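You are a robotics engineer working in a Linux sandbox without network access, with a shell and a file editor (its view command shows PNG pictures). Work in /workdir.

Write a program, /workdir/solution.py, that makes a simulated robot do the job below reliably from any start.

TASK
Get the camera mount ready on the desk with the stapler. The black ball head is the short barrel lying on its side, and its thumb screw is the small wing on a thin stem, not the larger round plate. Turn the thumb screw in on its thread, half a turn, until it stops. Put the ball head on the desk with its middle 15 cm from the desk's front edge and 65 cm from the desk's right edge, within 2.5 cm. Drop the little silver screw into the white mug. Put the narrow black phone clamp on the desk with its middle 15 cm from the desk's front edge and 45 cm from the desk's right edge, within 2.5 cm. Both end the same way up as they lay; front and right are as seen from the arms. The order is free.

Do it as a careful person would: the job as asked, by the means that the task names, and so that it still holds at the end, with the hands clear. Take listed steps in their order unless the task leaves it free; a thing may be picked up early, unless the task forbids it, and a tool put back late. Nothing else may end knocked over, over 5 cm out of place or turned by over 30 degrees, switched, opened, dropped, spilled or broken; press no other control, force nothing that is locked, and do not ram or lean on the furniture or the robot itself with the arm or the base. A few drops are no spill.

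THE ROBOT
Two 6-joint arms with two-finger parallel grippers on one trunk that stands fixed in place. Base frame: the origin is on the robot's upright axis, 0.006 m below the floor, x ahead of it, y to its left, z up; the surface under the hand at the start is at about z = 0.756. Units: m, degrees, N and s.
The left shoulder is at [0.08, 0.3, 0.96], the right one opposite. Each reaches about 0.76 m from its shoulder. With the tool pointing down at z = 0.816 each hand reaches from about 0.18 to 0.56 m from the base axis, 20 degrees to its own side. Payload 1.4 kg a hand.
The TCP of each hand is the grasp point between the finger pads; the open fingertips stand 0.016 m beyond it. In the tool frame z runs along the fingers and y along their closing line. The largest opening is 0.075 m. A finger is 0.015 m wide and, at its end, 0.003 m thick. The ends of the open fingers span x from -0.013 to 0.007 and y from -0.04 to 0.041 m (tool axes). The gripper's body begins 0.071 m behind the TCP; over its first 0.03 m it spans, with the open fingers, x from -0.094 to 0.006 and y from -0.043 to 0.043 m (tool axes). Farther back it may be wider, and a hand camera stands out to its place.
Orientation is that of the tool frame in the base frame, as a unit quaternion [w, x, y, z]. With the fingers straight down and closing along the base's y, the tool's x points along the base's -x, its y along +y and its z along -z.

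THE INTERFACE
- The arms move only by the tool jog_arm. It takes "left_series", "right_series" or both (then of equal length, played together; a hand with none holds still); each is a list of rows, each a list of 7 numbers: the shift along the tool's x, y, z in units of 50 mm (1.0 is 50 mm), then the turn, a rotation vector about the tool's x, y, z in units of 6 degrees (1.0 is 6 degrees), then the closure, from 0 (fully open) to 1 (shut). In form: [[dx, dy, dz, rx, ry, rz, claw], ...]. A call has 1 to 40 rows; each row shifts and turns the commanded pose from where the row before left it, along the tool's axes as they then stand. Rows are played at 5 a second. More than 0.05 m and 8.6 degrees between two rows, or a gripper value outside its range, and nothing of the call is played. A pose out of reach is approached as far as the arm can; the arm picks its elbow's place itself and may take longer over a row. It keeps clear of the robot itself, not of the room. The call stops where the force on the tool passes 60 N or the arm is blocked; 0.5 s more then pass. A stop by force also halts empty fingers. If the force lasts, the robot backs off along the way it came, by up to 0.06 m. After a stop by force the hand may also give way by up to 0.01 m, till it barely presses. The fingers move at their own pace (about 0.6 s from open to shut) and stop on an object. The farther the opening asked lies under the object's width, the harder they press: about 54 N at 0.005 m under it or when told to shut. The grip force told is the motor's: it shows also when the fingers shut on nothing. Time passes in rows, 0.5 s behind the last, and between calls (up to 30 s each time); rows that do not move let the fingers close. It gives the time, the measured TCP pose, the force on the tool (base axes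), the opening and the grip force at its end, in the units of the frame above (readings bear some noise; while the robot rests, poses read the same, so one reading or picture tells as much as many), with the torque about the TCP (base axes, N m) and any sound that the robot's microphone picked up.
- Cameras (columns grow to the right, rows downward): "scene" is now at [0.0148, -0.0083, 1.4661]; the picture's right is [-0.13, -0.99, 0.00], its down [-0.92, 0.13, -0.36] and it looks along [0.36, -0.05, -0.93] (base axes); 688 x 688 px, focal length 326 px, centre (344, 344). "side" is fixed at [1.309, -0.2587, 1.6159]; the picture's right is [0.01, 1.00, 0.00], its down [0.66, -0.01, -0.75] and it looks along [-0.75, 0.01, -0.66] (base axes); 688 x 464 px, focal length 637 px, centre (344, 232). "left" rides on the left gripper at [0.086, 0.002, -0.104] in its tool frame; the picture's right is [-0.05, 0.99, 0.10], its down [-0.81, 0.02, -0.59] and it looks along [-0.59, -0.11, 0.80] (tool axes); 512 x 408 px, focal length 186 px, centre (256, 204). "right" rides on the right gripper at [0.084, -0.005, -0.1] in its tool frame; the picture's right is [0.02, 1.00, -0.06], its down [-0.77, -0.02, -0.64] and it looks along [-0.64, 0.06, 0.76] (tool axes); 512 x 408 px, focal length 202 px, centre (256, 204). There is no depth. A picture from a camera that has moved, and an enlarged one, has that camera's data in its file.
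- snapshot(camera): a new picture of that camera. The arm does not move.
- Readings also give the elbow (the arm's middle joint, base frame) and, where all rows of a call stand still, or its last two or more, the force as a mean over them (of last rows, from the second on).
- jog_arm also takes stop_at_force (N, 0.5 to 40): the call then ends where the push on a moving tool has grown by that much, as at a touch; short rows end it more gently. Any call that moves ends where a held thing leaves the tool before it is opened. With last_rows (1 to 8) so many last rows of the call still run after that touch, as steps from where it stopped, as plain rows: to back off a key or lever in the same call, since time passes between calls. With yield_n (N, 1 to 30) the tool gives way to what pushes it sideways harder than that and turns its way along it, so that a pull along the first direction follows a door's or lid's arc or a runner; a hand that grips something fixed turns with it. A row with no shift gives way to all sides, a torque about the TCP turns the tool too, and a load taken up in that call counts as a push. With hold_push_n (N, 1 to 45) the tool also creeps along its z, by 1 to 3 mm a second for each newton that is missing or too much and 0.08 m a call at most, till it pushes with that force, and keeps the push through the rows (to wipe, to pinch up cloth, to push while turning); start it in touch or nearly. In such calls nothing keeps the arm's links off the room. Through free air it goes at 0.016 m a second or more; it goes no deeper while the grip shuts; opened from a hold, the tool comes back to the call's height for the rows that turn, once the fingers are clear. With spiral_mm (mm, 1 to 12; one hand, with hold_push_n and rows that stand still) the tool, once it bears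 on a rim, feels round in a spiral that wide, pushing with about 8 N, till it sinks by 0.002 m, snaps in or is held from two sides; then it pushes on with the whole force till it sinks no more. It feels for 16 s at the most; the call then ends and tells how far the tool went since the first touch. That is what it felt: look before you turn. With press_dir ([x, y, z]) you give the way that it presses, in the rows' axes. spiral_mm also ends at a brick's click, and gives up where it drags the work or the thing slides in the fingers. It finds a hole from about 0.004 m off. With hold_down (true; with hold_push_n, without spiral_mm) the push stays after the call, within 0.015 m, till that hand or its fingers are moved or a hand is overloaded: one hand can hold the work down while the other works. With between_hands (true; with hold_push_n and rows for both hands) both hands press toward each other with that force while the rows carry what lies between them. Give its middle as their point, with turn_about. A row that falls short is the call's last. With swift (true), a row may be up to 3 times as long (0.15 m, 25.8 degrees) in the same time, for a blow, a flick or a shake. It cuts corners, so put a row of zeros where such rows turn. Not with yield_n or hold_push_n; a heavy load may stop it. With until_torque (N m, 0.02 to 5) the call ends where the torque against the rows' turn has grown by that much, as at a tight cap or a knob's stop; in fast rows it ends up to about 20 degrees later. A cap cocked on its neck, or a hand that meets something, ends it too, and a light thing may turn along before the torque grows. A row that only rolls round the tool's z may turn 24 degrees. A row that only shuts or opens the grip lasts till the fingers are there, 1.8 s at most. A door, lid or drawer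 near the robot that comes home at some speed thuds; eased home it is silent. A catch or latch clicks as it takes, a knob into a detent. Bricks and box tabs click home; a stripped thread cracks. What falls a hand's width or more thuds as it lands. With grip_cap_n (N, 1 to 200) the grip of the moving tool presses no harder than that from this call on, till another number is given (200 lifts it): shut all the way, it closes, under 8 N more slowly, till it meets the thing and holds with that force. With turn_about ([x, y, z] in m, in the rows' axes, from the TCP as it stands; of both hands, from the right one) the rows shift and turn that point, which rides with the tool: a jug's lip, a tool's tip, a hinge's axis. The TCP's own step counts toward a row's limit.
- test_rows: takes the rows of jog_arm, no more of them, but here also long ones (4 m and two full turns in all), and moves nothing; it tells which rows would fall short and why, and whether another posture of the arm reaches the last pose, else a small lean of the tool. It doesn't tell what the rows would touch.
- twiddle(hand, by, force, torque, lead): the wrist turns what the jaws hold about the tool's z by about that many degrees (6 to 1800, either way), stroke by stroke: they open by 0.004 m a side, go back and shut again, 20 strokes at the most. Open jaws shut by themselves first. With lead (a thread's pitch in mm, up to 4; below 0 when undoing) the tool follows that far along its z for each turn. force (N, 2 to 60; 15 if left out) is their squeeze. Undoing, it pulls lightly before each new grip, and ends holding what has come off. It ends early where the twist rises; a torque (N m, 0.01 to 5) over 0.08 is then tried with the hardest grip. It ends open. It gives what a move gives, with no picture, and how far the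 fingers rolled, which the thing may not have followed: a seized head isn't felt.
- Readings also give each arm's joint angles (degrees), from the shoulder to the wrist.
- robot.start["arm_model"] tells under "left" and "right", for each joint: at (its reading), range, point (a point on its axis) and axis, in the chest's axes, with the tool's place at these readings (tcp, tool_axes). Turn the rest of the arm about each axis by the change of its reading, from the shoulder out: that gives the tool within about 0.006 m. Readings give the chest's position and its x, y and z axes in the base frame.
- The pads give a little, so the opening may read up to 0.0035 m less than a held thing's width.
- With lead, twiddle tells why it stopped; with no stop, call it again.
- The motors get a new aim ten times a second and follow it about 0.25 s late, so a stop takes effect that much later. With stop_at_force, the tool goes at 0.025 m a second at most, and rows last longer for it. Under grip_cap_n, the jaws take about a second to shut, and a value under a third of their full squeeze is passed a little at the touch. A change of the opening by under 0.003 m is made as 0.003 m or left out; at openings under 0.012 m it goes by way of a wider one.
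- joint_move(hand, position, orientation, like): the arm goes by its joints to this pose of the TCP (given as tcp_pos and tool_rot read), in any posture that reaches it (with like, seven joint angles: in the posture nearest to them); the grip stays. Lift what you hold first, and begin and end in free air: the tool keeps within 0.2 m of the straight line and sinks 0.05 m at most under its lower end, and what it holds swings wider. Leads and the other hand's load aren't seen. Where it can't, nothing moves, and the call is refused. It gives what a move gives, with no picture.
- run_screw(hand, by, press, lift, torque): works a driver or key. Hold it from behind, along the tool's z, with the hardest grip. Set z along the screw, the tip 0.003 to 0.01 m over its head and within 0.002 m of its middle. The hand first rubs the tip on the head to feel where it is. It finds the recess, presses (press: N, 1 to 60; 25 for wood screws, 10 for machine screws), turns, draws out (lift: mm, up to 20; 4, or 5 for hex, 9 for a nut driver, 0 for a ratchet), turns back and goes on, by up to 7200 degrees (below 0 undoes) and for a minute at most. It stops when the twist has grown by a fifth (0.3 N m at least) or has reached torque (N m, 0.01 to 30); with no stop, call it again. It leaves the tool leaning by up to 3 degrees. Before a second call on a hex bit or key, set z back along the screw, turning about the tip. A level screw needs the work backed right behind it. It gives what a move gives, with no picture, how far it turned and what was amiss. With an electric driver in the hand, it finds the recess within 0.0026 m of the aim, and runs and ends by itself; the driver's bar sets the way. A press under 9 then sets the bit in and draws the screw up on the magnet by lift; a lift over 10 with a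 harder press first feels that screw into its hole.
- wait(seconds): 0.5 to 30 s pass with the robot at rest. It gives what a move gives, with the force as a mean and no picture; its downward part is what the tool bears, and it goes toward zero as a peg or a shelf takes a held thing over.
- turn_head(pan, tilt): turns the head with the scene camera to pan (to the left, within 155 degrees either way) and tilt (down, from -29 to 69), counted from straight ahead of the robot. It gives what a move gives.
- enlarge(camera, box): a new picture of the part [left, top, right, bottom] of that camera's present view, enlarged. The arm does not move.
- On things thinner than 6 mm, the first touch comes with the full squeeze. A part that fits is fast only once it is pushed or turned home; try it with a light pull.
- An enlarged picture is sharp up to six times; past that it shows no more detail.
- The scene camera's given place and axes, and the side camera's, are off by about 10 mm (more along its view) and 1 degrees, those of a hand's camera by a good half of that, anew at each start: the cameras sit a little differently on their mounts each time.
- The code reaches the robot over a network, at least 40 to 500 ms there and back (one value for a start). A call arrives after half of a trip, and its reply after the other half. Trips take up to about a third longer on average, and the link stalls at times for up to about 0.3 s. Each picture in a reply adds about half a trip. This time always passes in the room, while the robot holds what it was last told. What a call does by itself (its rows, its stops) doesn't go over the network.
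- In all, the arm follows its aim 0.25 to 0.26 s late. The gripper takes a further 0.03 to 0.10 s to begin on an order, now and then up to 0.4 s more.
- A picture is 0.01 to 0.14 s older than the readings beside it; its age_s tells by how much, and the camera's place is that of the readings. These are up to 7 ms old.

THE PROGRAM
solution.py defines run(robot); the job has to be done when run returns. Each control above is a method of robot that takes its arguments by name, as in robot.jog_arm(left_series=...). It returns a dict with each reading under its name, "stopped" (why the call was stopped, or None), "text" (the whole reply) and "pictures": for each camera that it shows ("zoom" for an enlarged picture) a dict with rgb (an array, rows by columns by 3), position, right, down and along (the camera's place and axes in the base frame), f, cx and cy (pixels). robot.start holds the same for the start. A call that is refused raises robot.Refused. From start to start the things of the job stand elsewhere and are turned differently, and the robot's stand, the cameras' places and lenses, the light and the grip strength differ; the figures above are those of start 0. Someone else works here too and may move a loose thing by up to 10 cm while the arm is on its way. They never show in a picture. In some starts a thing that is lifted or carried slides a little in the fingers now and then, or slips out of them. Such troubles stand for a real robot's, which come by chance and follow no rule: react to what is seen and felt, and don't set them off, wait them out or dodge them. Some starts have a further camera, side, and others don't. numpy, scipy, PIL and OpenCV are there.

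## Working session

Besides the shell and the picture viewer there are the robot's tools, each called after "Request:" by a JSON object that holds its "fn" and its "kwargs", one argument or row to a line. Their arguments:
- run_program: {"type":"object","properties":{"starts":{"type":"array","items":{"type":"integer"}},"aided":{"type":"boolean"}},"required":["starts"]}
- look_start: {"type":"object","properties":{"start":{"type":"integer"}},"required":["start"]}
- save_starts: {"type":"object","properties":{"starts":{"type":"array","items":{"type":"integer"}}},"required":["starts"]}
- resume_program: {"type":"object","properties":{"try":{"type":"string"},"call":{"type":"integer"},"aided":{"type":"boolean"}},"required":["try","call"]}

Start 0 reads:
time_s: 0.0
left_tcp_pos: [0.3959, 0.2976, 0.8846]
left_tool_rot: [-0.002, 0.004, 1.0, -0.003]
left_wrist_force: [-0.8, 0.0, 0.4]
left_torque: [0.0, 0.04, 0.01]
left_gripper_width: 0.075
left_finger_force: 0.0
left_joint angles: [0.2, 26.7, 0.0, 93.4, 60.1, 89.6, -0.2]
left_elbow: [0.199, 0.2989, 1.1958]
right_tcp_pos: [0.3935, -0.2994, 0.8841]
right_tool_rot: [-0.008, -0.005, 1.0, -0.002]
right_wrist_force: [0.1, 0.0, -0.3]
right_torque: [-0.01, 0.03, 0.01]
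right_gripper_width: 0.075
right_finger_force: 0.0
right_joint angles: [0.3, 26.9, 0.0, 93.4, 60.6, 90.3, -0.3]
right_elbow: [0.199, -0.299, 1.196]
chest position: [0.0001, 0.0, 0.9598]
chest axes: [[1.0, 0.0, 0.0], [0.0, 1.0, 0.0], [0.0, 0.0, 1.0]]
head pan, tilt: [-7.7, 68.8]
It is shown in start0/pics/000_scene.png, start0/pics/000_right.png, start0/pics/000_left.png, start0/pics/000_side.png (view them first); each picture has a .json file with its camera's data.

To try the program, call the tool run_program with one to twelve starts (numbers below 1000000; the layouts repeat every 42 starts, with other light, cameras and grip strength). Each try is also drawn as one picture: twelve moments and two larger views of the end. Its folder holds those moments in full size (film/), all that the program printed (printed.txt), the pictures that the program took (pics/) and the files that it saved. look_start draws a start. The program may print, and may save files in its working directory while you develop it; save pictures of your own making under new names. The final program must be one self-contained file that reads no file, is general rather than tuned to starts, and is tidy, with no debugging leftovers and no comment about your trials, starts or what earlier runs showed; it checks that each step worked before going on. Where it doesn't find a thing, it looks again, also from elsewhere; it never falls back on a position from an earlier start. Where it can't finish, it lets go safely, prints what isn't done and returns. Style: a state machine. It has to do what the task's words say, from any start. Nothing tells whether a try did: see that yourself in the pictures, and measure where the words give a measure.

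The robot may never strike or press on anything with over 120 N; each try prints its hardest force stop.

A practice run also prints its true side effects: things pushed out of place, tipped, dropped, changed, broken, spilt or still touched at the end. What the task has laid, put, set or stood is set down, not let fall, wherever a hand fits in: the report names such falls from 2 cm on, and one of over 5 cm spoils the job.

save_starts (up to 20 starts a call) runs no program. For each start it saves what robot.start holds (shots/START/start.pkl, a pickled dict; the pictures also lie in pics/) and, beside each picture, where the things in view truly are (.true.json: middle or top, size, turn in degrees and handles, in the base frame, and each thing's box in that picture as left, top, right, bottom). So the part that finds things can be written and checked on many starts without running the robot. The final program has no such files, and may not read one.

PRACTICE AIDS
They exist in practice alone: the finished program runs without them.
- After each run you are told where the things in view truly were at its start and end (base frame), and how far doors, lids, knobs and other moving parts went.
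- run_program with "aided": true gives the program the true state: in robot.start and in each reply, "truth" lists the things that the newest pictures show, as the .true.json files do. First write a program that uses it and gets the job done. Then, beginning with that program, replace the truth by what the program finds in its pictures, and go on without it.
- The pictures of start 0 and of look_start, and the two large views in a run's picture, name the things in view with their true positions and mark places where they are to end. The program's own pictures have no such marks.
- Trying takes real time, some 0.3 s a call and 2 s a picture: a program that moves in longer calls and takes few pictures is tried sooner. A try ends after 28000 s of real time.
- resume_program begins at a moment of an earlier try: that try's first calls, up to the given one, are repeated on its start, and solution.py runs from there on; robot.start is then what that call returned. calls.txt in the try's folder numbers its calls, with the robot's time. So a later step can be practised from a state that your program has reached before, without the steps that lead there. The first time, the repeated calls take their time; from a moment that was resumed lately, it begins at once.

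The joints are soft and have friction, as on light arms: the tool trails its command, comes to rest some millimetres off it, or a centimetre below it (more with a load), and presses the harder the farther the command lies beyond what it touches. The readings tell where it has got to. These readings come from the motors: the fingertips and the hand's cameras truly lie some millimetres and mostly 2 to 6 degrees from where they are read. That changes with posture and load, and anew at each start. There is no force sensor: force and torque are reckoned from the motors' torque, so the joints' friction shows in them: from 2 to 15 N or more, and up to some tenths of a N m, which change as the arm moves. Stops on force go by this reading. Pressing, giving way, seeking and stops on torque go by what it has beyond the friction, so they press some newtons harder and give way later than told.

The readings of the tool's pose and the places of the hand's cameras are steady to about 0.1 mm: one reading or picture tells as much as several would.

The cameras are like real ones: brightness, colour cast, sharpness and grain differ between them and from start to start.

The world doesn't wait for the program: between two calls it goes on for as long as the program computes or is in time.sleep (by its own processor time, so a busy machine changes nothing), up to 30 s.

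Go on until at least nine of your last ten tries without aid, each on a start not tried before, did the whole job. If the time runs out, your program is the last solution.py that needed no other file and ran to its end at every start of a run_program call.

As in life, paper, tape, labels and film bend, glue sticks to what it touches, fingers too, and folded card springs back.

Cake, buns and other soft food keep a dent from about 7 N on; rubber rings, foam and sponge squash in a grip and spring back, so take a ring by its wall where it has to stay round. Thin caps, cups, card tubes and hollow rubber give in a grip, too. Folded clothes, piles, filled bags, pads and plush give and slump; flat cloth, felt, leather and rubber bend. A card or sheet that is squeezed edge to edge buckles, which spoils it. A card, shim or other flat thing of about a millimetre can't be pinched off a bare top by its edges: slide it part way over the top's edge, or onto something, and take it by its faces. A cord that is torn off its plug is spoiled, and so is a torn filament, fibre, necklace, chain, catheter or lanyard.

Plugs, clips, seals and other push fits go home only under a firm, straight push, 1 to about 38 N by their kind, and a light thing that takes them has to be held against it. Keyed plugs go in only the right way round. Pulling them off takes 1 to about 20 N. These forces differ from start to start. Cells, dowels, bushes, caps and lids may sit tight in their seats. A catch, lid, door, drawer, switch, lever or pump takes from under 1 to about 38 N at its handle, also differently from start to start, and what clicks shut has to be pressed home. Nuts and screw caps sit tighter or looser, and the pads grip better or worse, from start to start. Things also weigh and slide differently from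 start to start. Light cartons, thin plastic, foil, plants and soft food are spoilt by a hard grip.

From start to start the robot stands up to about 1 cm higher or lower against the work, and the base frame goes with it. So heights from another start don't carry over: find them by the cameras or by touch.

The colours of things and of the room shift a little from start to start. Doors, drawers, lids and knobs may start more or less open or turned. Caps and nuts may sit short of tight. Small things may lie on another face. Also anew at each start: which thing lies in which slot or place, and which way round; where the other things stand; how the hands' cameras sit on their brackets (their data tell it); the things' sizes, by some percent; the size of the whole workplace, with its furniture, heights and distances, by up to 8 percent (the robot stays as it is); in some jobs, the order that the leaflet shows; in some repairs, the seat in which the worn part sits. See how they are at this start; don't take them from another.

```bash
cd /workdir; ls -laR . | head -60; cat start0/pics/*.json; nproc; python3 -V; python3 -c "import cv2, scipy, numpy; print(cv2.__version__, scipy.__version__, numpy.__version__)"
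```

```text
.:
total 16
drwxr-xr-x  4 agent agent 4096 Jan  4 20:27 .
drwxr-xr-x 22 root  root  4096 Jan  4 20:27 ..
drwxr-xr-x  2 agent agent 4096 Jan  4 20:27 pics
drwxr-xr-x  3 agent agent 4096 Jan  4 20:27 start0

./pics:
total 8
drwxr-xr-x 2 agent agent 4096 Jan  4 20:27 .
drwxr-xr-x 4 agent agent 4096 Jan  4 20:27 ..

./start0:
total 12
drwxr-xr-x 3 agent agent 4096 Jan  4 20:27 .
drwxr-xr-x 4 agent agent 4096 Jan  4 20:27 ..
drwxr-xr-x 2 agent agent 4096 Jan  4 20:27 pics

./start0/pics:
total 1496
drwxr-xr-x 2 agent agent   4096 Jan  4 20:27 .
drwxr-xr-x 3 agent agent   4096 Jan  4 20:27 ..
-rw-r--r-- 1 agent agent    198 Jan  1  1970 000_left.json
-rw-r--r-- 1 agent agent 290348 Jan  1  1970 000_left.png
-rw-r--r-- 1 agent agent    199 Jan  1  1970 000_right.json
-rw-r--r-- 1 agent agent 264288 Jan  1  1970 000_right.png
-rw-r--r-- 1 agent agent    199 Jan  1  1970 000_scene.json
-rw-r--r-- 1 agent agent 522924 Jan  1  1970 000_scene.png
-rw-r--r-- 1 agent agent    197 Jan  1  1970 000_side.json
-rw-r--r-- 1 agent agent 425391 Jan  1  1970 000_side.png
{"position": [0.3108, 0.3017, 0.9893], "right": [0.0552, 0.9933, -0.1019], "down": [0.8105, 0.0151, 0.5855], "along": [0.5832, -0.115, -0.8042], "f": 185.7, "cx": 256.0, "cy": 204.0, "age_s": 0.124}{"position": [0.3113, -0.303, 0.9851], "right": [-0.0292, 0.9981, 0.0555], "down": [0.7767, -0.0123, 0.6298], "along": [0.6292, 0.0615, -0.7748], "f": 201.5, "cx": 256.0, "cy": 204.0, "age_s": 0.131}{"position": [0.0148, -0.0083, 1.4661], "right": [-0.1343, -0.9909, 0.0], "down": [-0.9236, 0.1251, -0.3624], "along": [0.3591, -0.0487, -0.932], "f": 325.9, "cx": 344.0, "cy": 344.0, "age_s": 0.116}{"position": [1.309, -0.2587, 1.6159], "right": [0.0101, 0.9999, 0.0], "down": [0.6571, -0.0066, -0.7538], "along": [-0.7537,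 0.0076, -0.6571], "f": 637.4, "cx": 344.0, "cy": 232.0, "age_s": 0.126}2
Python 3.13.15
4.12.0 1.16.1 2.3.5
```

View /workdir/start0/pics/000_scene.png

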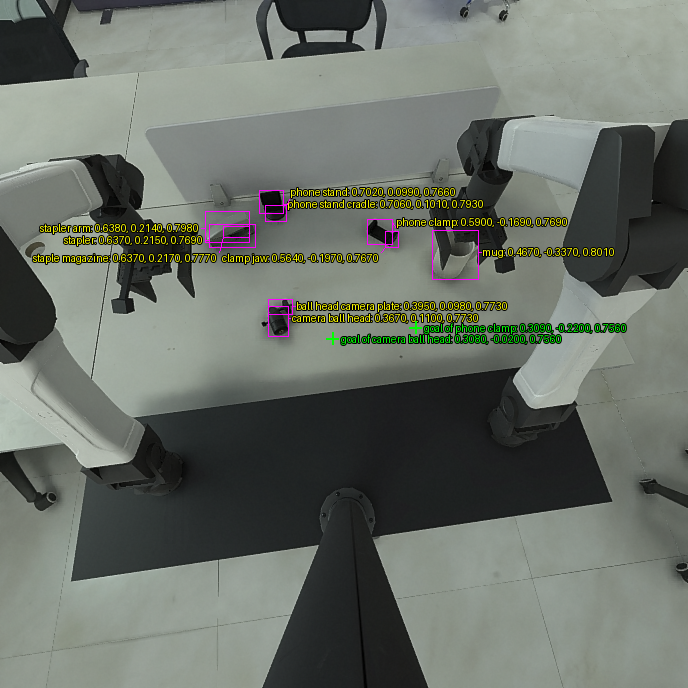

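View /workdir/start0/pics/000_right.png

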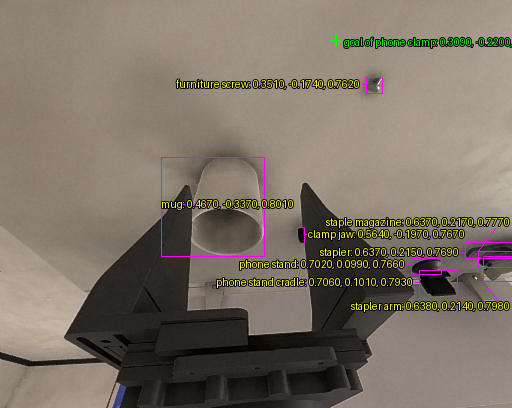

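View /workdir/start0/pics/000_left.png

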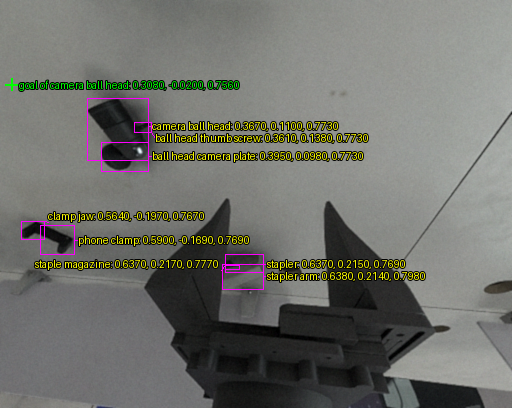

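View /workdir/start0/pics/000_side.png

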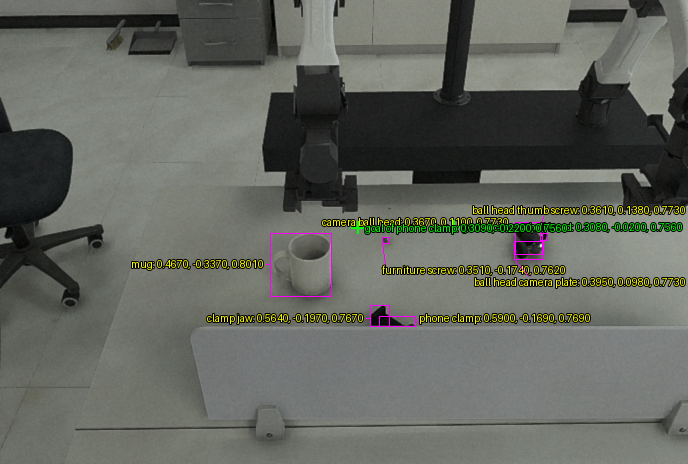

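Request:
{"fn": "save_starts", "kwargs": {
  "starts": [0,1,2,3,4,5,6,7,8,9,10,11,12,13,14,15,16,17,18,19]
}}

```text
shots/0: start.pkl, pics/000_scene.true.json, pics/000_right.true.json, pics/000_left.true.json, pics/000_side.true.json
shots/1: start.pkl, pics/000_scene.true.json, pics/000_right.true.json, pics/000_left.true.json, pics/000_side.true.json
shots/2: start.pkl, pics/000_scene.true.json, pics/000_right.true.json, pics/000_left.true.json, pics/000_side.true.json
shots/3: start.pkl, pics/000_scene.true.json, pics/000_right.true.json, pics/000_left.true.json, pics/000_side.true.json
shots/4: start.pkl, pics/000_scene.true.json, pics/000_right.true.json, pics/000_left.true.json, pics/000_side.true.json
shots/5: start.pkl, pics/000_scene.true.json, pics/000_right.true.json, pics/000_left.true.json, pics/000_side.true.json
shots/6: start.pkl, pics/000_scene.true.json, pics/000_right.true.json, pics/000_left.true.json, pics/000_side.true.json
shots/7: start.pkl, pics/000_scene.true.json, pics/000_right.true.json, pics/000_left.true.json, pics/000_side.true.json
shots/8: start.pkl, pics/000_scene.true.json, pics/000_right.true.json, pics/000_left.true.json, pics/000_side.true.json
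shots/9: start.pkl, pics/000_scene.true.json, pics/000_right.true.json, pics/000_left.true.json, pics/000_side.true.json
shots/10: start.pkl, pics/000_scene.true.json, pics/000_right.true.json, pics/000_left.true.json, pics/000_side.true.json
shots/11: start.pkl, pics/000_scene.true.json, pics/000_right.true.json, pics/000_left.true.json, pics/000_side.true.json
shots/12: start.pkl, pics/000_scene.true.json, pics/000_right.true.json, pics/000_left.true.json, pics/000_side.true.json
shots/13: start.pkl, pics/000_scene.true.json, pics/000_right.true.json, pics/000_left.true.json, pics/000_side.true.json
shots/14: start.pkl, pics/000_scene.true.json, pics/000_right.true.json, pics/000_left.true.json, pics/000_side.true.json
shots/15: start.pkl, pics/000_scene.true.json, pics/000_right.true.json, pics/000_left.true.json, pics/000_side.true.json
shots/16: start.pkl, pics/000_scene.true.json, pics/000_right.true.json, pics/000_left.true.json, pics/000_side.true.json
shots/17: start.pkl, pics/000_scene.true.json, pics/000_right.true.json, pics/000_left.true.json, pics/000_side.true.json
shots/18: start.pkl, pics/000_scene.true.json, pics/000_right.true.json, pics/000_left.true.json, pics/000_side.true.json
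shots/19: start.pkl, pics/000_scene.true.json, pics/000_right.true.json, pics/000_left.true.json, pics/000_side.true.json
```

```bash
cd /workdir; ls -R shots/0; cat shots/0/pics/*.true.json
```

```text
shots/0:
pics
start.pkl

shots/0/pics:
000_left.json
000_left.png
000_left.true.json
000_right.json
000_right.png
000_right.true.json
000_scene.json
000_scene.png
000_scene.true.json
000_side.json
000_side.png
000_side.true.json
{"time_s": 0.0, "things": [{"name": "camera ball head", "centre": [0.367, 0.11, 0.773], "size": [0.035, 0.063, 0.035], "yaw": -73.0, "tilt": 0, "foot_top_z": [0.756, 0.791], "box": [87, 98, 148, 160]}, {"name": "ball head thumb screw", "centre": [0.361, 0.138, 0.773], "handles": [[0.36, 0.14, 0.773]], "moves": "turns", "axis": [0.29, -0.96, 0.0], "pivot": [0.363, 0.13, 0.773], "now": 0.0, "shut_open": [0.0, 180.0], "box": [134, 122, 151, 132]}, {"name": "front right desk", "top": [0.449, -0.069, 0.756], "size": [1.16, 0.56], "yaw": -90.0}, {"name": "furniture screw", "centre": [0.351, -0.174, 0.762], "size": [0.013, 0.012, 0.012], "yaw": 146.0, "tilt": 11, "foot_top_z": [0.754, 0.769]}, {"name": "mug", "centre": [0.467, -0.337, 0.801], "size": [0.111, 0.075, 0.091], "yaw": -85.0, "tilt": 0, "foot_top_z": [0.756, 0.847], "handles": [[0.472, -0.389, 0.809]]}, {"name": "phone clamp", "centre": [0.59, -0.169, 0.769], "size": [0.034, 0.059, 0.027], "yaw": 137.0, "tilt": 0, "foot_top_z": [0.756, 0.782], "box": [40, 225, 74, 254]}, {"name": "ball head camera plate", "centre": [0.395, 0.098, 0.773], "moves": "turns", "axis": [0.0, 0.0, 1.0], "pivot": [0.389, 0.117, 0.773], "now": -0.0, "shut_open": [0.0, 120.0], "box": [101, 142, 148, 171]}, {"name": "clamp jaw", "centre": [0.564, -0.197, 0.767], "handles": [[0.561, -0.2, 0.774]], "moves": "slides", "axis":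 [-0.68, -0.73, 0.0], "now": -0.0, "shut_open": [0.0, 0.032], "box": [21, 221, 44, 239]}, {"name": "stapler arm", "centre": [0.638, 0.214, 0.798], "handles": [[0.646, 0.18, 0.806]], "moves": "turns", "axis": [0.97, 0.24, 0.0], "pivot": [0.626, 0.261, 0.776], "now": 0.0, "shut_open": [0.0, 7.0], "box": [222, 264, 263, 289]}, {"name": "staple magazine", "centre": [0.637, 0.217, 0.777], "moves": "turns", "axis": [0.97, 0.24, 0.0], "pivot": [0.626, 0.261, 0.776], "now": -0.0, "shut_open": [0.0, 6.0], "box": [225, 265, 239, 269]}, {"name": "stapler", "centre": [0.637, 0.215, 0.769], "size": [0.117, 0.032, 0.026], "yaw": -76.0, "tilt": 0, "foot_top_z": [0.756, 0.782], "box": [225, 254, 263, 272]}, {"name": "phone stand cradle", "centre": [0.706, 0.101, 0.793], "handles": [[0.71, 0.099, 0.814]], "moves": "turns", "axis": [-0.06, 1.0, 0.0], "pivot": [0.702, 0.099, 0.776], "now": 0.0, "shut_open": [0.0, 50.0]}, {"name": "phone stand", "centre": [0.702, 0.099, 0.766], "size": [0.057, 0.057, 0.021], "yaw": -87.0, "tilt": 0, "foot_top_z": [0.756, 0.777]}]}{"time_s": 0.0, "things": [{"name": "camera ball head", "centre": [0.367, 0.11, 0.773], "size": [0.035, 0.063, 0.035], "yaw": -73.0, "tilt": 0, "foot_top_z": [0.756, 0.791]}, {"name": "ball head thumb screw", "centre": [0.361, 0.138, 0.773], "handles": [[0.36, 0.14, 0.773]], "moves": "turns", "axis": [0.29, -0.96, 0.0], "pivot": [0.363, 0.13, 0.773], "now": 0.0, "shut_open": [0.0, 180.0]}, {"name": "front right desk", "top": [0.449, -0.069, 0.756], "size": [1.16, 0.56], "yaw": -90.0}, {"name": "furniture screw", "centre": [0.351, -0.174, 0.762], "size": [0.013, 0.012, 0.012], "yaw": 146.0, "tilt": 11, "foot_top_z": [0.754, 0.769], "box": [366, 77, 382, 93]}, {"name": "mug", "centre": [0.467, -0.337, 0.801], "size": [0.111, 0.075, 0.091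], "yaw": -85.0, "tilt": 0, "foot_top_z": [0.756, 0.847], "handles": [[0.472, -0.389, 0.809]], "box": [161, 157, 264, 256]}, {"name": "phone clamp", "centre": [0.59, -0.169, 0.769], "size": [0.034, 0.059, 0.027], "yaw": 137.0, "tilt": 0, "foot_top_z": [0.756, 0.782]}, {"name": "ball head camera plate", "centre": [0.395, 0.098, 0.773], "moves": "turns", "axis": [0.0, 0.0, 1.0], "pivot": [0.389, 0.117, 0.773], "now": -0.0, "shut_open": [0.0, 120.0]}, {"name": "clamp jaw", "centre": [0.564, -0.197, 0.767], "handles": [[0.561, -0.2, 0.774]], "moves": "slides", "axis": [-0.68, -0.73, 0.0], "now": -0.0, "shut_open": [0.0, 0.032], "box": [297, 227, 304, 243]}, {"name": "stapler arm", "centre": [0.638, 0.214, 0.798], "handles": [[0.646, 0.18, 0.806]], "moves": "turns", "axis": [0.97, 0.24, 0.0], "pivot": [0.626, 0.261, 0.776], "now": 0.0, "shut_open": [0.0, 7.0], "box": [483, 256, 512, 281]}, {"name": "staple magazine", "centre": [0.637, 0.217, 0.777], "moves": "turns", "axis": [0.97, 0.24, 0.0], "pivot": [0.626, 0.261, 0.776], "now": -0.0, "shut_open": [0.0, 6.0], "box": [478, 251, 512, 267]}, {"name": "stapler", "centre": [0.637, 0.215, 0.769], "size": [0.117, 0.032, 0.026], "yaw": -76.0, "tilt": 0, "foot_top_z": [0.756, 0.782], "box": [465, 242, 512, 258]}, {"name": "phone stand cradle", "centre": [0.706, 0.101, 0.793], "handles": [[0.71, 0.099, 0.814]], "moves": "turns", "axis": [-0.06, 1.0, 0.0], "pivot": [0.702, 0.099, 0.776], "now": 0.0, "shut_open": [0.0, 50.0], "box": [419, 270, 457, 297]}, {"name": "phone stand", "centre": [0.702, 0.099, 0.766], "size": [0.057, 0.057, 0.021], "yaw": -87.0, "tilt": 0, "foot_top_z": [0.756, 0.777], "box": [411, 258, 441, 274]}]}{"time_s": 0.0, "things": [{"name": "camera ball head", "centre": [0.367, 0.11, 0.773], "size": [0.035, 0.063,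 0.035], "yaw": -73.0, "tilt": 0, "foot_top_z": [0.756, 0.791], "box": [268, 306, 288, 336]}, {"name": "ball head thumb screw", "centre": [0.361, 0.138, 0.773], "handles": [[0.36, 0.14, 0.773]], "moves": "turns", "axis": [0.29, -0.96, 0.0], "pivot": [0.363, 0.13, 0.773], "now": 0.0, "shut_open": [0.0, 180.0]}, {"name": "front right desk", "top": [0.449, -0.069, 0.756], "size": [1.16, 0.56], "yaw": -90.0}, {"name": "furniture screw", "centre": [0.351, -0.174, 0.762], "size": [0.013, 0.012, 0.012], "yaw": 146.0, "tilt": 11, "foot_top_z": [0.754, 0.769]}, {"name": "mug", "centre": [0.467, -0.337, 0.801], "size": [0.111, 0.075, 0.091], "yaw": -85.0, "tilt": 0, "foot_top_z": [0.756, 0.847], "handles": [[0.472, -0.389, 0.809]], "box": [432, 230, 478, 279]}, {"name": "phone clamp", "centre": [0.59, -0.169, 0.769], "size": [0.034, 0.059, 0.027], "yaw": 137.0, "tilt": 0, "foot_top_z": [0.756, 0.782], "box": [367, 219, 392, 244]}, {"name": "ball head camera plate", "centre": [0.395, 0.098, 0.773], "moves": "turns", "axis": [0.0, 0.0, 1.0], "pivot": [0.389, 0.117, 0.773], "now": -0.0, "shut_open": [0.0, 120.0], "box": [268, 299, 292, 314]}, {"name": "clamp jaw", "centre": [0.564, -0.197, 0.767], "handles": [[0.561, -0.2, 0.774]], "moves": "slides", "axis": [-0.68, -0.73, 0.0], "now": -0.0, "shut_open": [0.0, 0.032], "box": [385, 231, 398, 247]}, {"name": "stapler arm", "centre": [0.638, 0.214, 0.798], "handles": [[0.646, 0.18, 0.806]], "moves": "turns", "axis": [0.97, 0.24, 0.0], "pivot": [0.626, 0.261, 0.776], "now": 0.0, "shut_open": [0.0, 7.0], "box": [205, 211, 249, 242]}, {"name": "staple magazine", "centre": [0.637, 0.217, 0.777], "moves": "turns", "axis": [0.97, 0.24, 0.0], "pivot": [0.626, 0.261, 0.776], "now": -0.0, "shut_open": [0.0, 6.0], "box": [223, 226, 249, 237]}, {"name":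 "stapler", "centre": [0.637, 0.215, 0.769], "size": [0.117, 0.032, 0.026], "yaw": -76.0, "tilt": 0, "foot_top_z": [0.756, 0.782], "box": [209, 224, 255, 247]}, {"name": "phone stand cradle", "centre": [0.706, 0.101, 0.793], "handles": [[0.71, 0.099, 0.814]], "moves": "turns", "axis": [-0.06, 1.0, 0.0], "pivot": [0.702, 0.099, 0.776], "now": 0.0, "shut_open": [0.0, 50.0], "box": [259, 190, 283, 213]}, {"name": "phone stand", "centre": [0.702, 0.099, 0.766], "size": [0.057, 0.057, 0.021], "yaw": -87.0, "tilt": 0, "foot_top_z": [0.756, 0.777], "box": [265, 205, 286, 221]}]}{"time_s": 0.0, "things": [{"name": "camera ball head", "centre": [0.367, 0.11, 0.773], "size": [0.035, 0.063, 0.035], "yaw": -73.0, "tilt": 0, "foot_top_z": [0.756, 0.791], "box": [515, 222, 542, 254]}, {"name": "ball head thumb screw", "centre": [0.361, 0.138, 0.773], "handles": [[0.36, 0.14, 0.773]], "moves": "turns", "axis": [0.29, -0.96, 0.0], "pivot": [0.363, 0.13, 0.773], "now": 0.0, "shut_open": [0.0, 180.0], "box": [540, 233, 547, 240]}, {"name": "front right desk", "top": [0.449, -0.069, 0.756], "size": [1.16, 0.56], "yaw": -90.0}, {"name": "furniture screw", "centre": [0.351, -0.174, 0.762], "size": [0.013, 0.012, 0.012], "yaw": 146.0, "tilt": 11, "foot_top_z": [0.754, 0.769], "box": [382, 237, 389, 243]}, {"name": "mug", "centre": [0.467, -0.337, 0.801], "size": [0.111, 0.075, 0.091], "yaw": -85.0, "tilt": 0, "foot_top_z": [0.756, 0.847], "handles": [[0.472, -0.389, 0.809]], "box": [270, 233, 331, 296]}, {"name": "phone clamp", "centre": [0.59, -0.169, 0.769], "size": [0.034, 0.059, 0.027], "yaw": 137.0, "tilt": 0, "foot_top_z": [0.756, 0.782], "box": [379, 316, 415, 326]}, {"name": "ball head camera plate", "centre": [0.395, 0.098, 0.773], "moves": "turns", "axis": [0.0, 0.0, 1.0], "pivot":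 [0.389, 0.117, 0.773], "now": -0.0, "shut_open": [0.0, 120.0], "box": [514, 241, 543, 259]}, {"name": "clamp jaw", "centre": [0.564, -0.197, 0.767], "handles": [[0.561, -0.2, 0.774]], "moves": "slides", "axis": [-0.68, -0.73, 0.0], "now": -0.0, "shut_open": [0.0, 0.032], "box": [370, 305, 389, 326]}, {"name": "stapler arm", "centre": [0.638, 0.214, 0.798], "handles": [[0.646, 0.18, 0.806]], "moves": "turns", "axis": [0.97, 0.24, 0.0], "pivot": [0.626, 0.261, 0.776], "now": 0.0, "shut_open": [0.0, 7.0]}, {"name": "staple magazine", "centre": [0.637, 0.217, 0.777], "moves": "turns", "axis": [0.97, 0.24, 0.0], "pivot": [0.626, 0.261, 0.776], "now": -0.0, "shut_open": [0.0, 6.0]}, {"name": "stapler", "centre": [0.637, 0.215, 0.769], "size": [0.117, 0.032, 0.026], "yaw": -76.0, "tilt": 0, "foot_top_z": [0.756, 0.782]}, {"name": "phone stand cradle", "centre": [0.706, 0.101, 0.793], "handles": [[0.71, 0.099, 0.814]], "moves": "turns", "axis": [-0.06, 1.0, 0.0], "pivot": [0.702, 0.099, 0.776], "now": 0.0, "shut_open": [0.0, 50.0]}, {"name": "phone stand", "centre": [0.702, 0.099, 0.766], "size": [0.057, 0.057, 0.021], "yaw": -87.0, "tilt": 0, "foot_top_z": [0.756, 0.777]}]}
```

Request:
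{"fn": "save_starts", "kwargs": {
  "starts": [20,21,22,23,24,25,26,27,28,29,30,31,32,33,34,35,36,37,38,39]
}}

```text
shots/20: start.pkl, pics/000_scene.true.json, pics/000_right.true.json, pics/000_left.true.json, pics/000_side.true.json
shots/21: start.pkl, pics/000_scene.true.json, pics/000_right.true.json, pics/000_left.true.json, pics/000_side.true.json
shots/22: start.pkl, pics/000_scene.true.json, pics/000_right.true.json, pics/000_left.true.json, pics/000_side.true.json
shots/23: start.pkl, pics/000_scene.true.json, pics/000_right.true.json, pics/000_left.true.json, pics/000_side.true.json
shots/24: start.pkl, pics/000_scene.true.json, pics/000_right.true.json, pics/000_left.true.json, pics/000_side.true.json
shots/25: start.pkl, pics/000_scene.true.json, pics/000_right.true.json, pics/000_left.true.json, pics/000_side.true.json
shots/26: start.pkl, pics/000_scene.true.json, pics/000_right.true.json, pics/000_left.true.json, pics/000_side.true.json
shots/27: start.pkl, pics/000_scene.true.json, pics/000_right.true.json, pics/000_left.true.json, pics/000_side.true.json
shots/28: start.pkl, pics/000_scene.true.json, pics/000_right.true.json, pics/000_left.true.json, pics/000_side.true.json
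shots/29: start.pkl, pics/000_scene.true.json, pics/000_right.true.json, pics/000_left.true.json, pics/000_side.true.json
shots/30: start.pkl, pics/000_scene.true.json, pics/000_right.true.json, pics/000_left.true.json, pics/000_side.true.json
shots/31: start.pkl, pics/000_scene.true.json, pics/000_right.true.json, pics/000_left.true.json, pics/000_side.true.json
shots/32: start.pkl, pics/000_scene.true.json, pics/000_right.true.json, pics/000_left.true.json, pics/000_side.true.json
shots/33: start.pkl, pics/000_scene.true.json, pics/000_right.true.json, pics/000_left.true.json, pics/000_side.true.json
shots/34: start.pkl, pics/000_scene.true.json, pics/000_right.true.json, pics/000_left.true.json, pics/000_side.true.json
shots/35: start.pkl, pics/000_scene.true.json, pics/000_right.true.json, pics/000_left.true.json, pics/000_side.true.json
shots/36: start.pkl, pics/000_scene.true.json, pics/000_right.true.json, pics/000_left.true.json, pics/000_side.true.json
shots/37: start.pkl, pics/000_scene.true.json, pics/000_right.true.json, pics/000_left.true.json, pics/000_side.true.json
shots/38: start.pkl, pics/000_scene.true.json, pics/000_right.true.json, pics/000_left.true.json, pics/000_side.true.json
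shots/39: start.pkl, pics/000_scene.true.json, pics/000_right.true.json, pics/000_left.true.json, pics/000_side.true.json
```

```bash
cd /workdir; mkdir -p dev; cat > dev/summ.py <<'EOF'
import json,glob,pickle,sys,os
import numpy as np
def truth(s):
    d={}
    for f in glob.glob(f'/workdir/shots/{s}/pics/*.true.json'):
        for t in json.load(open(f))['things']:
            d[t['name']]=t
    return d
if __name__=='__main__':
  for s in sorted(int(x) for x in os.listdir('/workdir/shots')):
    d=truth(s); st=pickle.load(open(f'/workdir/shots/{s}/start.pkl','rb'))
    print('==',s,list(st['pictures'].keys()),st['head pan, tilt'],st['left_tcp_pos'],st['right_tcp_pos'])
    for n,t in d.items():
        if 'top' in t: print('  ',n,t['top'],t['size'],t['yaw'])
    for n,t in d.items():
        if 'size' in t and 'centre' in t: print('  ',n,t['centre'],t['size'],t['yaw'],t['tilt'])
    t=d['ball head thumb screw']; print('   ts',t['centre'],t['axis'],t['now'],t['shut_open'], 'plate', d['ball head camera plate']['now'], 'jaw',d['clamp jaw']['now'])
EOF
python3 dev/summ.py | head -130; python3 -c "
import pickle
st=pickle.load(open('/workdir/shots/0/start.pkl','rb'))
for k,v in st.items():
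    if k!='pictures': print(k,v)
print({k:v for k,v in st['pictures']['left'].items() if k!='rgb'})
"
```

```text
== 0 ['scene', 'right', 'left', 'side'] [-7.7, 68.8] [0.3959, 0.2976, 0.8846] [0.3935, -0.2994, 0.8841]
   front right desk [0.449, -0.069, 0.756] [1.16, 0.56] -90.0
   camera ball head [0.367, 0.11, 0.773] [0.035, 0.063, 0.035] -73.0 0
   furniture screw [0.351, -0.174, 0.762] [0.013, 0.012, 0.012] 146.0 11
   mug [0.467, -0.337, 0.801] [0.111, 0.075, 0.091] -85.0 0
   phone clamp [0.59, -0.169, 0.769] [0.034, 0.059, 0.027] 137.0 0
   stapler [0.637, 0.215, 0.769] [0.117, 0.032, 0.026] -76.0 0
   phone stand [0.702, 0.099, 0.766] [0.057, 0.057, 0.021] -87.0 0
   ts [0.361, 0.138, 0.773] [0.29, -0.96, 0.0] 0.0 [0.0, 180.0] plate -0.0 jaw -0.0
== 1 ['scene', 'right', 'left', 'side'] [10.5, 53.3] [0.3066, 0.2999, 1.0322] [0.2412, -0.126, 1.0325]
   front right desk [0.469, -0.132, 0.748] [1.16, 0.56] -93.0
   camera ball head [0.607, 0.064, 0.765] [0.035, 0.063, 0.035] -101.0 0
   furniture screw [0.392, -0.244, 0.754] [0.014, 0.013, 0.013] 161.0 11
   mug [0.585, -0.299, 0.795] [0.114, 0.077, 0.094] -100.0 0
   phone clamp [0.892, -0.299, 0.761] [0.034, 0.059, 0.027] -99.0 0
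stopped None
text time_s: 0.0
left_tcp_pos: [0.3959, 0.2976, 0.8846]
left_tool_rot: [-0.002, 0.004, 1.0, -0.003]
left_wrist_force: [-0.8, 0.0, 0.4]
left_torque: [0.0, 0.04, 0.01]
left_gripper_width: 0.075
left_finger_force: 0.0
left_joint angles: [0.2, 26.7, 0.0, 93.4, 60.1, 89.6, -0.2]
left_elbow: [0.199, 0.2989, 1.1958]
right_tcp_pos: [0.3935, -0.2994, 0.8841]
right_tool_rot: [-0.008, -0.005, 1.0, -0.002]
right_wrist_force: [0.1, 0.0, -0.3]
right_torque: [-0.01, 0.03, 0.01]
right_gripper_width: 0.075
right_finger_force: 0.0
right_joint angles: [0.3, 26.9, 0.0, 93.4, 60.6, 90.3, -0.3]
right_elbow: [0.199, -0.299, 1.196]
chest position: [0.0001, 0.0, 0.9598]
chest axes: [[1.0, 0.0, 0.0], [0.0, 1.0, 0.0], [0.0, 0.0, 1.0]]
head pan, tilt: [-7.7, 68.8]
time_s 0.0
left_tcp_pos [0.3959, 0.2976, 0.8846]
left_tool_rot [-0.002, 0.004, 1.0, -0.003]
left_wrist_force [-0.8, 0.0, 0.4]
left_torque [0.0, 0.04, 0.01]
left_gripper_width 0.075
left_finger_force 0.0
left_joint angles [0.2, 26.7, 0.0, 93.4, 60.1, 89.6, -0.2]
left_elbow [0.199, 0.2989, 1.1958]
right_tcp_pos [0.3935, -0.2994, 0.8841]
right_tool_rot [-0.008, -0.005, 1.0, -0.002]
right_wrist_force [0.1, 0.0, -0.3]
right_torque [-0.01, 0.03, 0.01]
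right_gripper_width 0.075
right_finger_force 0.0
right_joint angles [0.3, 26.9, 0.0, 93.4, 60.6, 90.3, -0.3]
right_elbow [0.199, -0.299, 1.196]
chest position [0.0001, 0.0, 0.9598]
chest axes [[1.0, 0.0, 0.0], [0.0, 1.0, 0.0], [0.0, 0.0, 1.0]]
head pan, tilt [-7.7, 68.8]
arm_model {'left': {'at': [0.22, 26.71, 0.0, 93.39, 60.08, 89.61, -0.22], 'range': [[-148.0, 173.0], [-88.0, 118.0], [0.0, 0.0], [2.0, 175.0], [-88.0, 88.0], [2.0, 178.0], [-118.0, 118.0]], 'point': [[0.06, 0.3, -0.0409], [0.08, 0.2999, 0.0], [0.08, 0.2999, 0.0], [0.1987, 0.2994, 0.2358], [0.4407, 0.2985, 0.1649], [0.48, 0.2984, 0.0908], [0.4404, 0.2983, 0.0556]], 'axis': [[0.0, 0.0, -1.0], [0.0039, 1.0, 0.0], [0.0, 0.0, 0.0], [0.0039, 1.0, 0.0], [0.0039, 1.0, 0.0], [1.0, -0.0039, -0.003], [0.0031, 0.0068, 1.0]], 'slides': [False, False, False, False, False, False, False], 'tcp': [0.396, 0.2977, -0.0753], 'tool_axes': [[-1.0, 0.0077, 0.003], [0.0076, 0.9999, -0.0068], [-0.0031, -0.0068, -1.0]]}, 'right': {'at': [0.29, 26.86, 0.0, 93.43, 60.56, 90.31, -0.3], 'range': [[-148.0, 173.0], [-88.0, 118.0], [0.0, 0.0], [2.0, 175.0], [-88.0, 88.0], [2.0, 178.0], [-118.0, 118.0]], 'point': [[0.06, -0.3, -0.0409], [0.08, -0.2999, 0.0], [0.08, -0.2999, 0.0], [0.1993, -0.2993, 0.2355], [0.4411, -0.298, 0.1637], [0.4795, -0.2979, 0.0891], [0.4395, -0.2983, 0.0544]], 'axis': [[0.0, 0.0, 1.0], [-0.0051, 1.0, 0.0], [0.0, 0.0, 0.0], [-0.0051, 1.0, 0.0], [-0.0051, 1.0, 0.0], [-0.9999, -0.0051, 0.0149], [-0.0148, -0.0054, -0.9999]], 'slides': [False, False, False, False, False, False, False], 'tcp': [0.3935, -0.2994, -0.0759], 'tool_axes': [[-0.9998, -0.0103, 0.0149], [-0.0104, 0.9999, -0.0053], [-0.0148, -0.0054, -0.9999]]}}
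{'position': array([0.3108, 0.3017, 0.9893]), 'right': array([ 0.0552,  0.9933, -0.1019]), 'down': array([0.8105, 0.0151, 0.5855]), 'along': array([ 0.5832, -0.115 , -0.8042]), 'f': 185.7, 'cx': 256.0, 'cy': 204.0, 'age_s': 0.124}Traceback (most recent call last):
  File "/workdir/dev/summ.py", line 17, in <module>
    t=d['ball head thumb screw']; print('   ts',t['centre'],t['axis'],t['now'],t['shut_open'], 'plate', d['ball head camera plate']['now'], 'jaw',d['clamp jaw']['now'])
                                                                                                        ~^^^^^^^^^^^^^^^^^^^^^^^^^^
KeyError: 'ball head camera plate'
```

Request:
{"fn": "save_starts", "kwargs": {
  "starts": [40,41,42,43,44,45,46,47,48,49,50,51,52,53,54,55,56,57,58,59]
}}

```text
shots/40: start.pkl, pics/000_scene.true.json, pics/000_right.true.json, pics/000_left.true.json, pics/000_side.true.json
shots/41: start.pkl, pics/000_scene.true.json, pics/000_right.true.json, pics/000_left.true.json, pics/000_side.true.json
shots/42: start.pkl, pics/000_scene.true.json, pics/000_right.true.json, pics/000_left.true.json, pics/000_side.true.json
shots/43: start.pkl, pics/000_scene.true.json, pics/000_right.true.json, pics/000_left.true.json, pics/000_side.true.json
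shots/44: start.pkl, pics/000_scene.true.json, pics/000_right.true.json, pics/000_left.true.json, pics/000_side.true.json
shots/45: start.pkl, pics/000_scene.true.json, pics/000_right.true.json, pics/000_left.true.json, pics/000_side.true.json
shots/46: start.pkl, pics/000_scene.true.json, pics/000_right.true.json, pics/000_left.true.json, pics/000_side.true.json
shots/47: start.pkl, pics/000_scene.true.json, pics/000_right.true.json, pics/000_left.true.json, pics/000_side.true.json
shots/48: start.pkl, pics/000_scene.true.json, pics/000_right.true.json, pics/000_left.true.json, pics/000_side.true.json
shots/49: start.pkl, pics/000_scene.true.json, pics/000_right.true.json, pics/000_left.true.json, pics/000_side.true.json
shots/50: start.pkl, pics/000_scene.true.json, pics/000_right.true.json, pics/000_left.true.json, pics/000_side.true.json
shots/51: start.pkl, pics/000_scene.true.json, pics/000_right.true.json, pics/000_left.true.json, pics/000_side.true.json
shots/52: start.pkl, pics/000_scene.true.json, pics/000_right.true.json, pics/000_left.true.json, pics/000_side.true.json
shots/53: start.pkl, pics/000_scene.true.json, pics/000_right.true.json, pics/000_left.true.json, pics/000_side.true.json
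shots/54: start.pkl, pics/000_scene.true.json, pics/000_right.true.json, pics/000_left.true.json, pics/000_side.true.json
shots/55: start.pkl, pics/000_scene.true.json, pics/000_right.true.json, pics/000_left.true.json, pics/000_side.true.json
shots/56: start.pkl, pics/000_scene.true.json, pics/000_right.true.json, pics/000_left.true.json, pics/000_side.true.json
shots/57: start.pkl, pics/000_scene.true.json, pics/000_right.true.json, pics/000_left.true.json, pics/000_side.true.json
shots/58: start.pkl, pics/000_scene.true.json, pics/000_right.true.json, pics/000_left.true.json, pics/000_side.true.json
shots/59: start.pkl, pics/000_scene.true.json, pics/000_right.true.json, pics/000_left.true.json, pics/000_side.true.json
```

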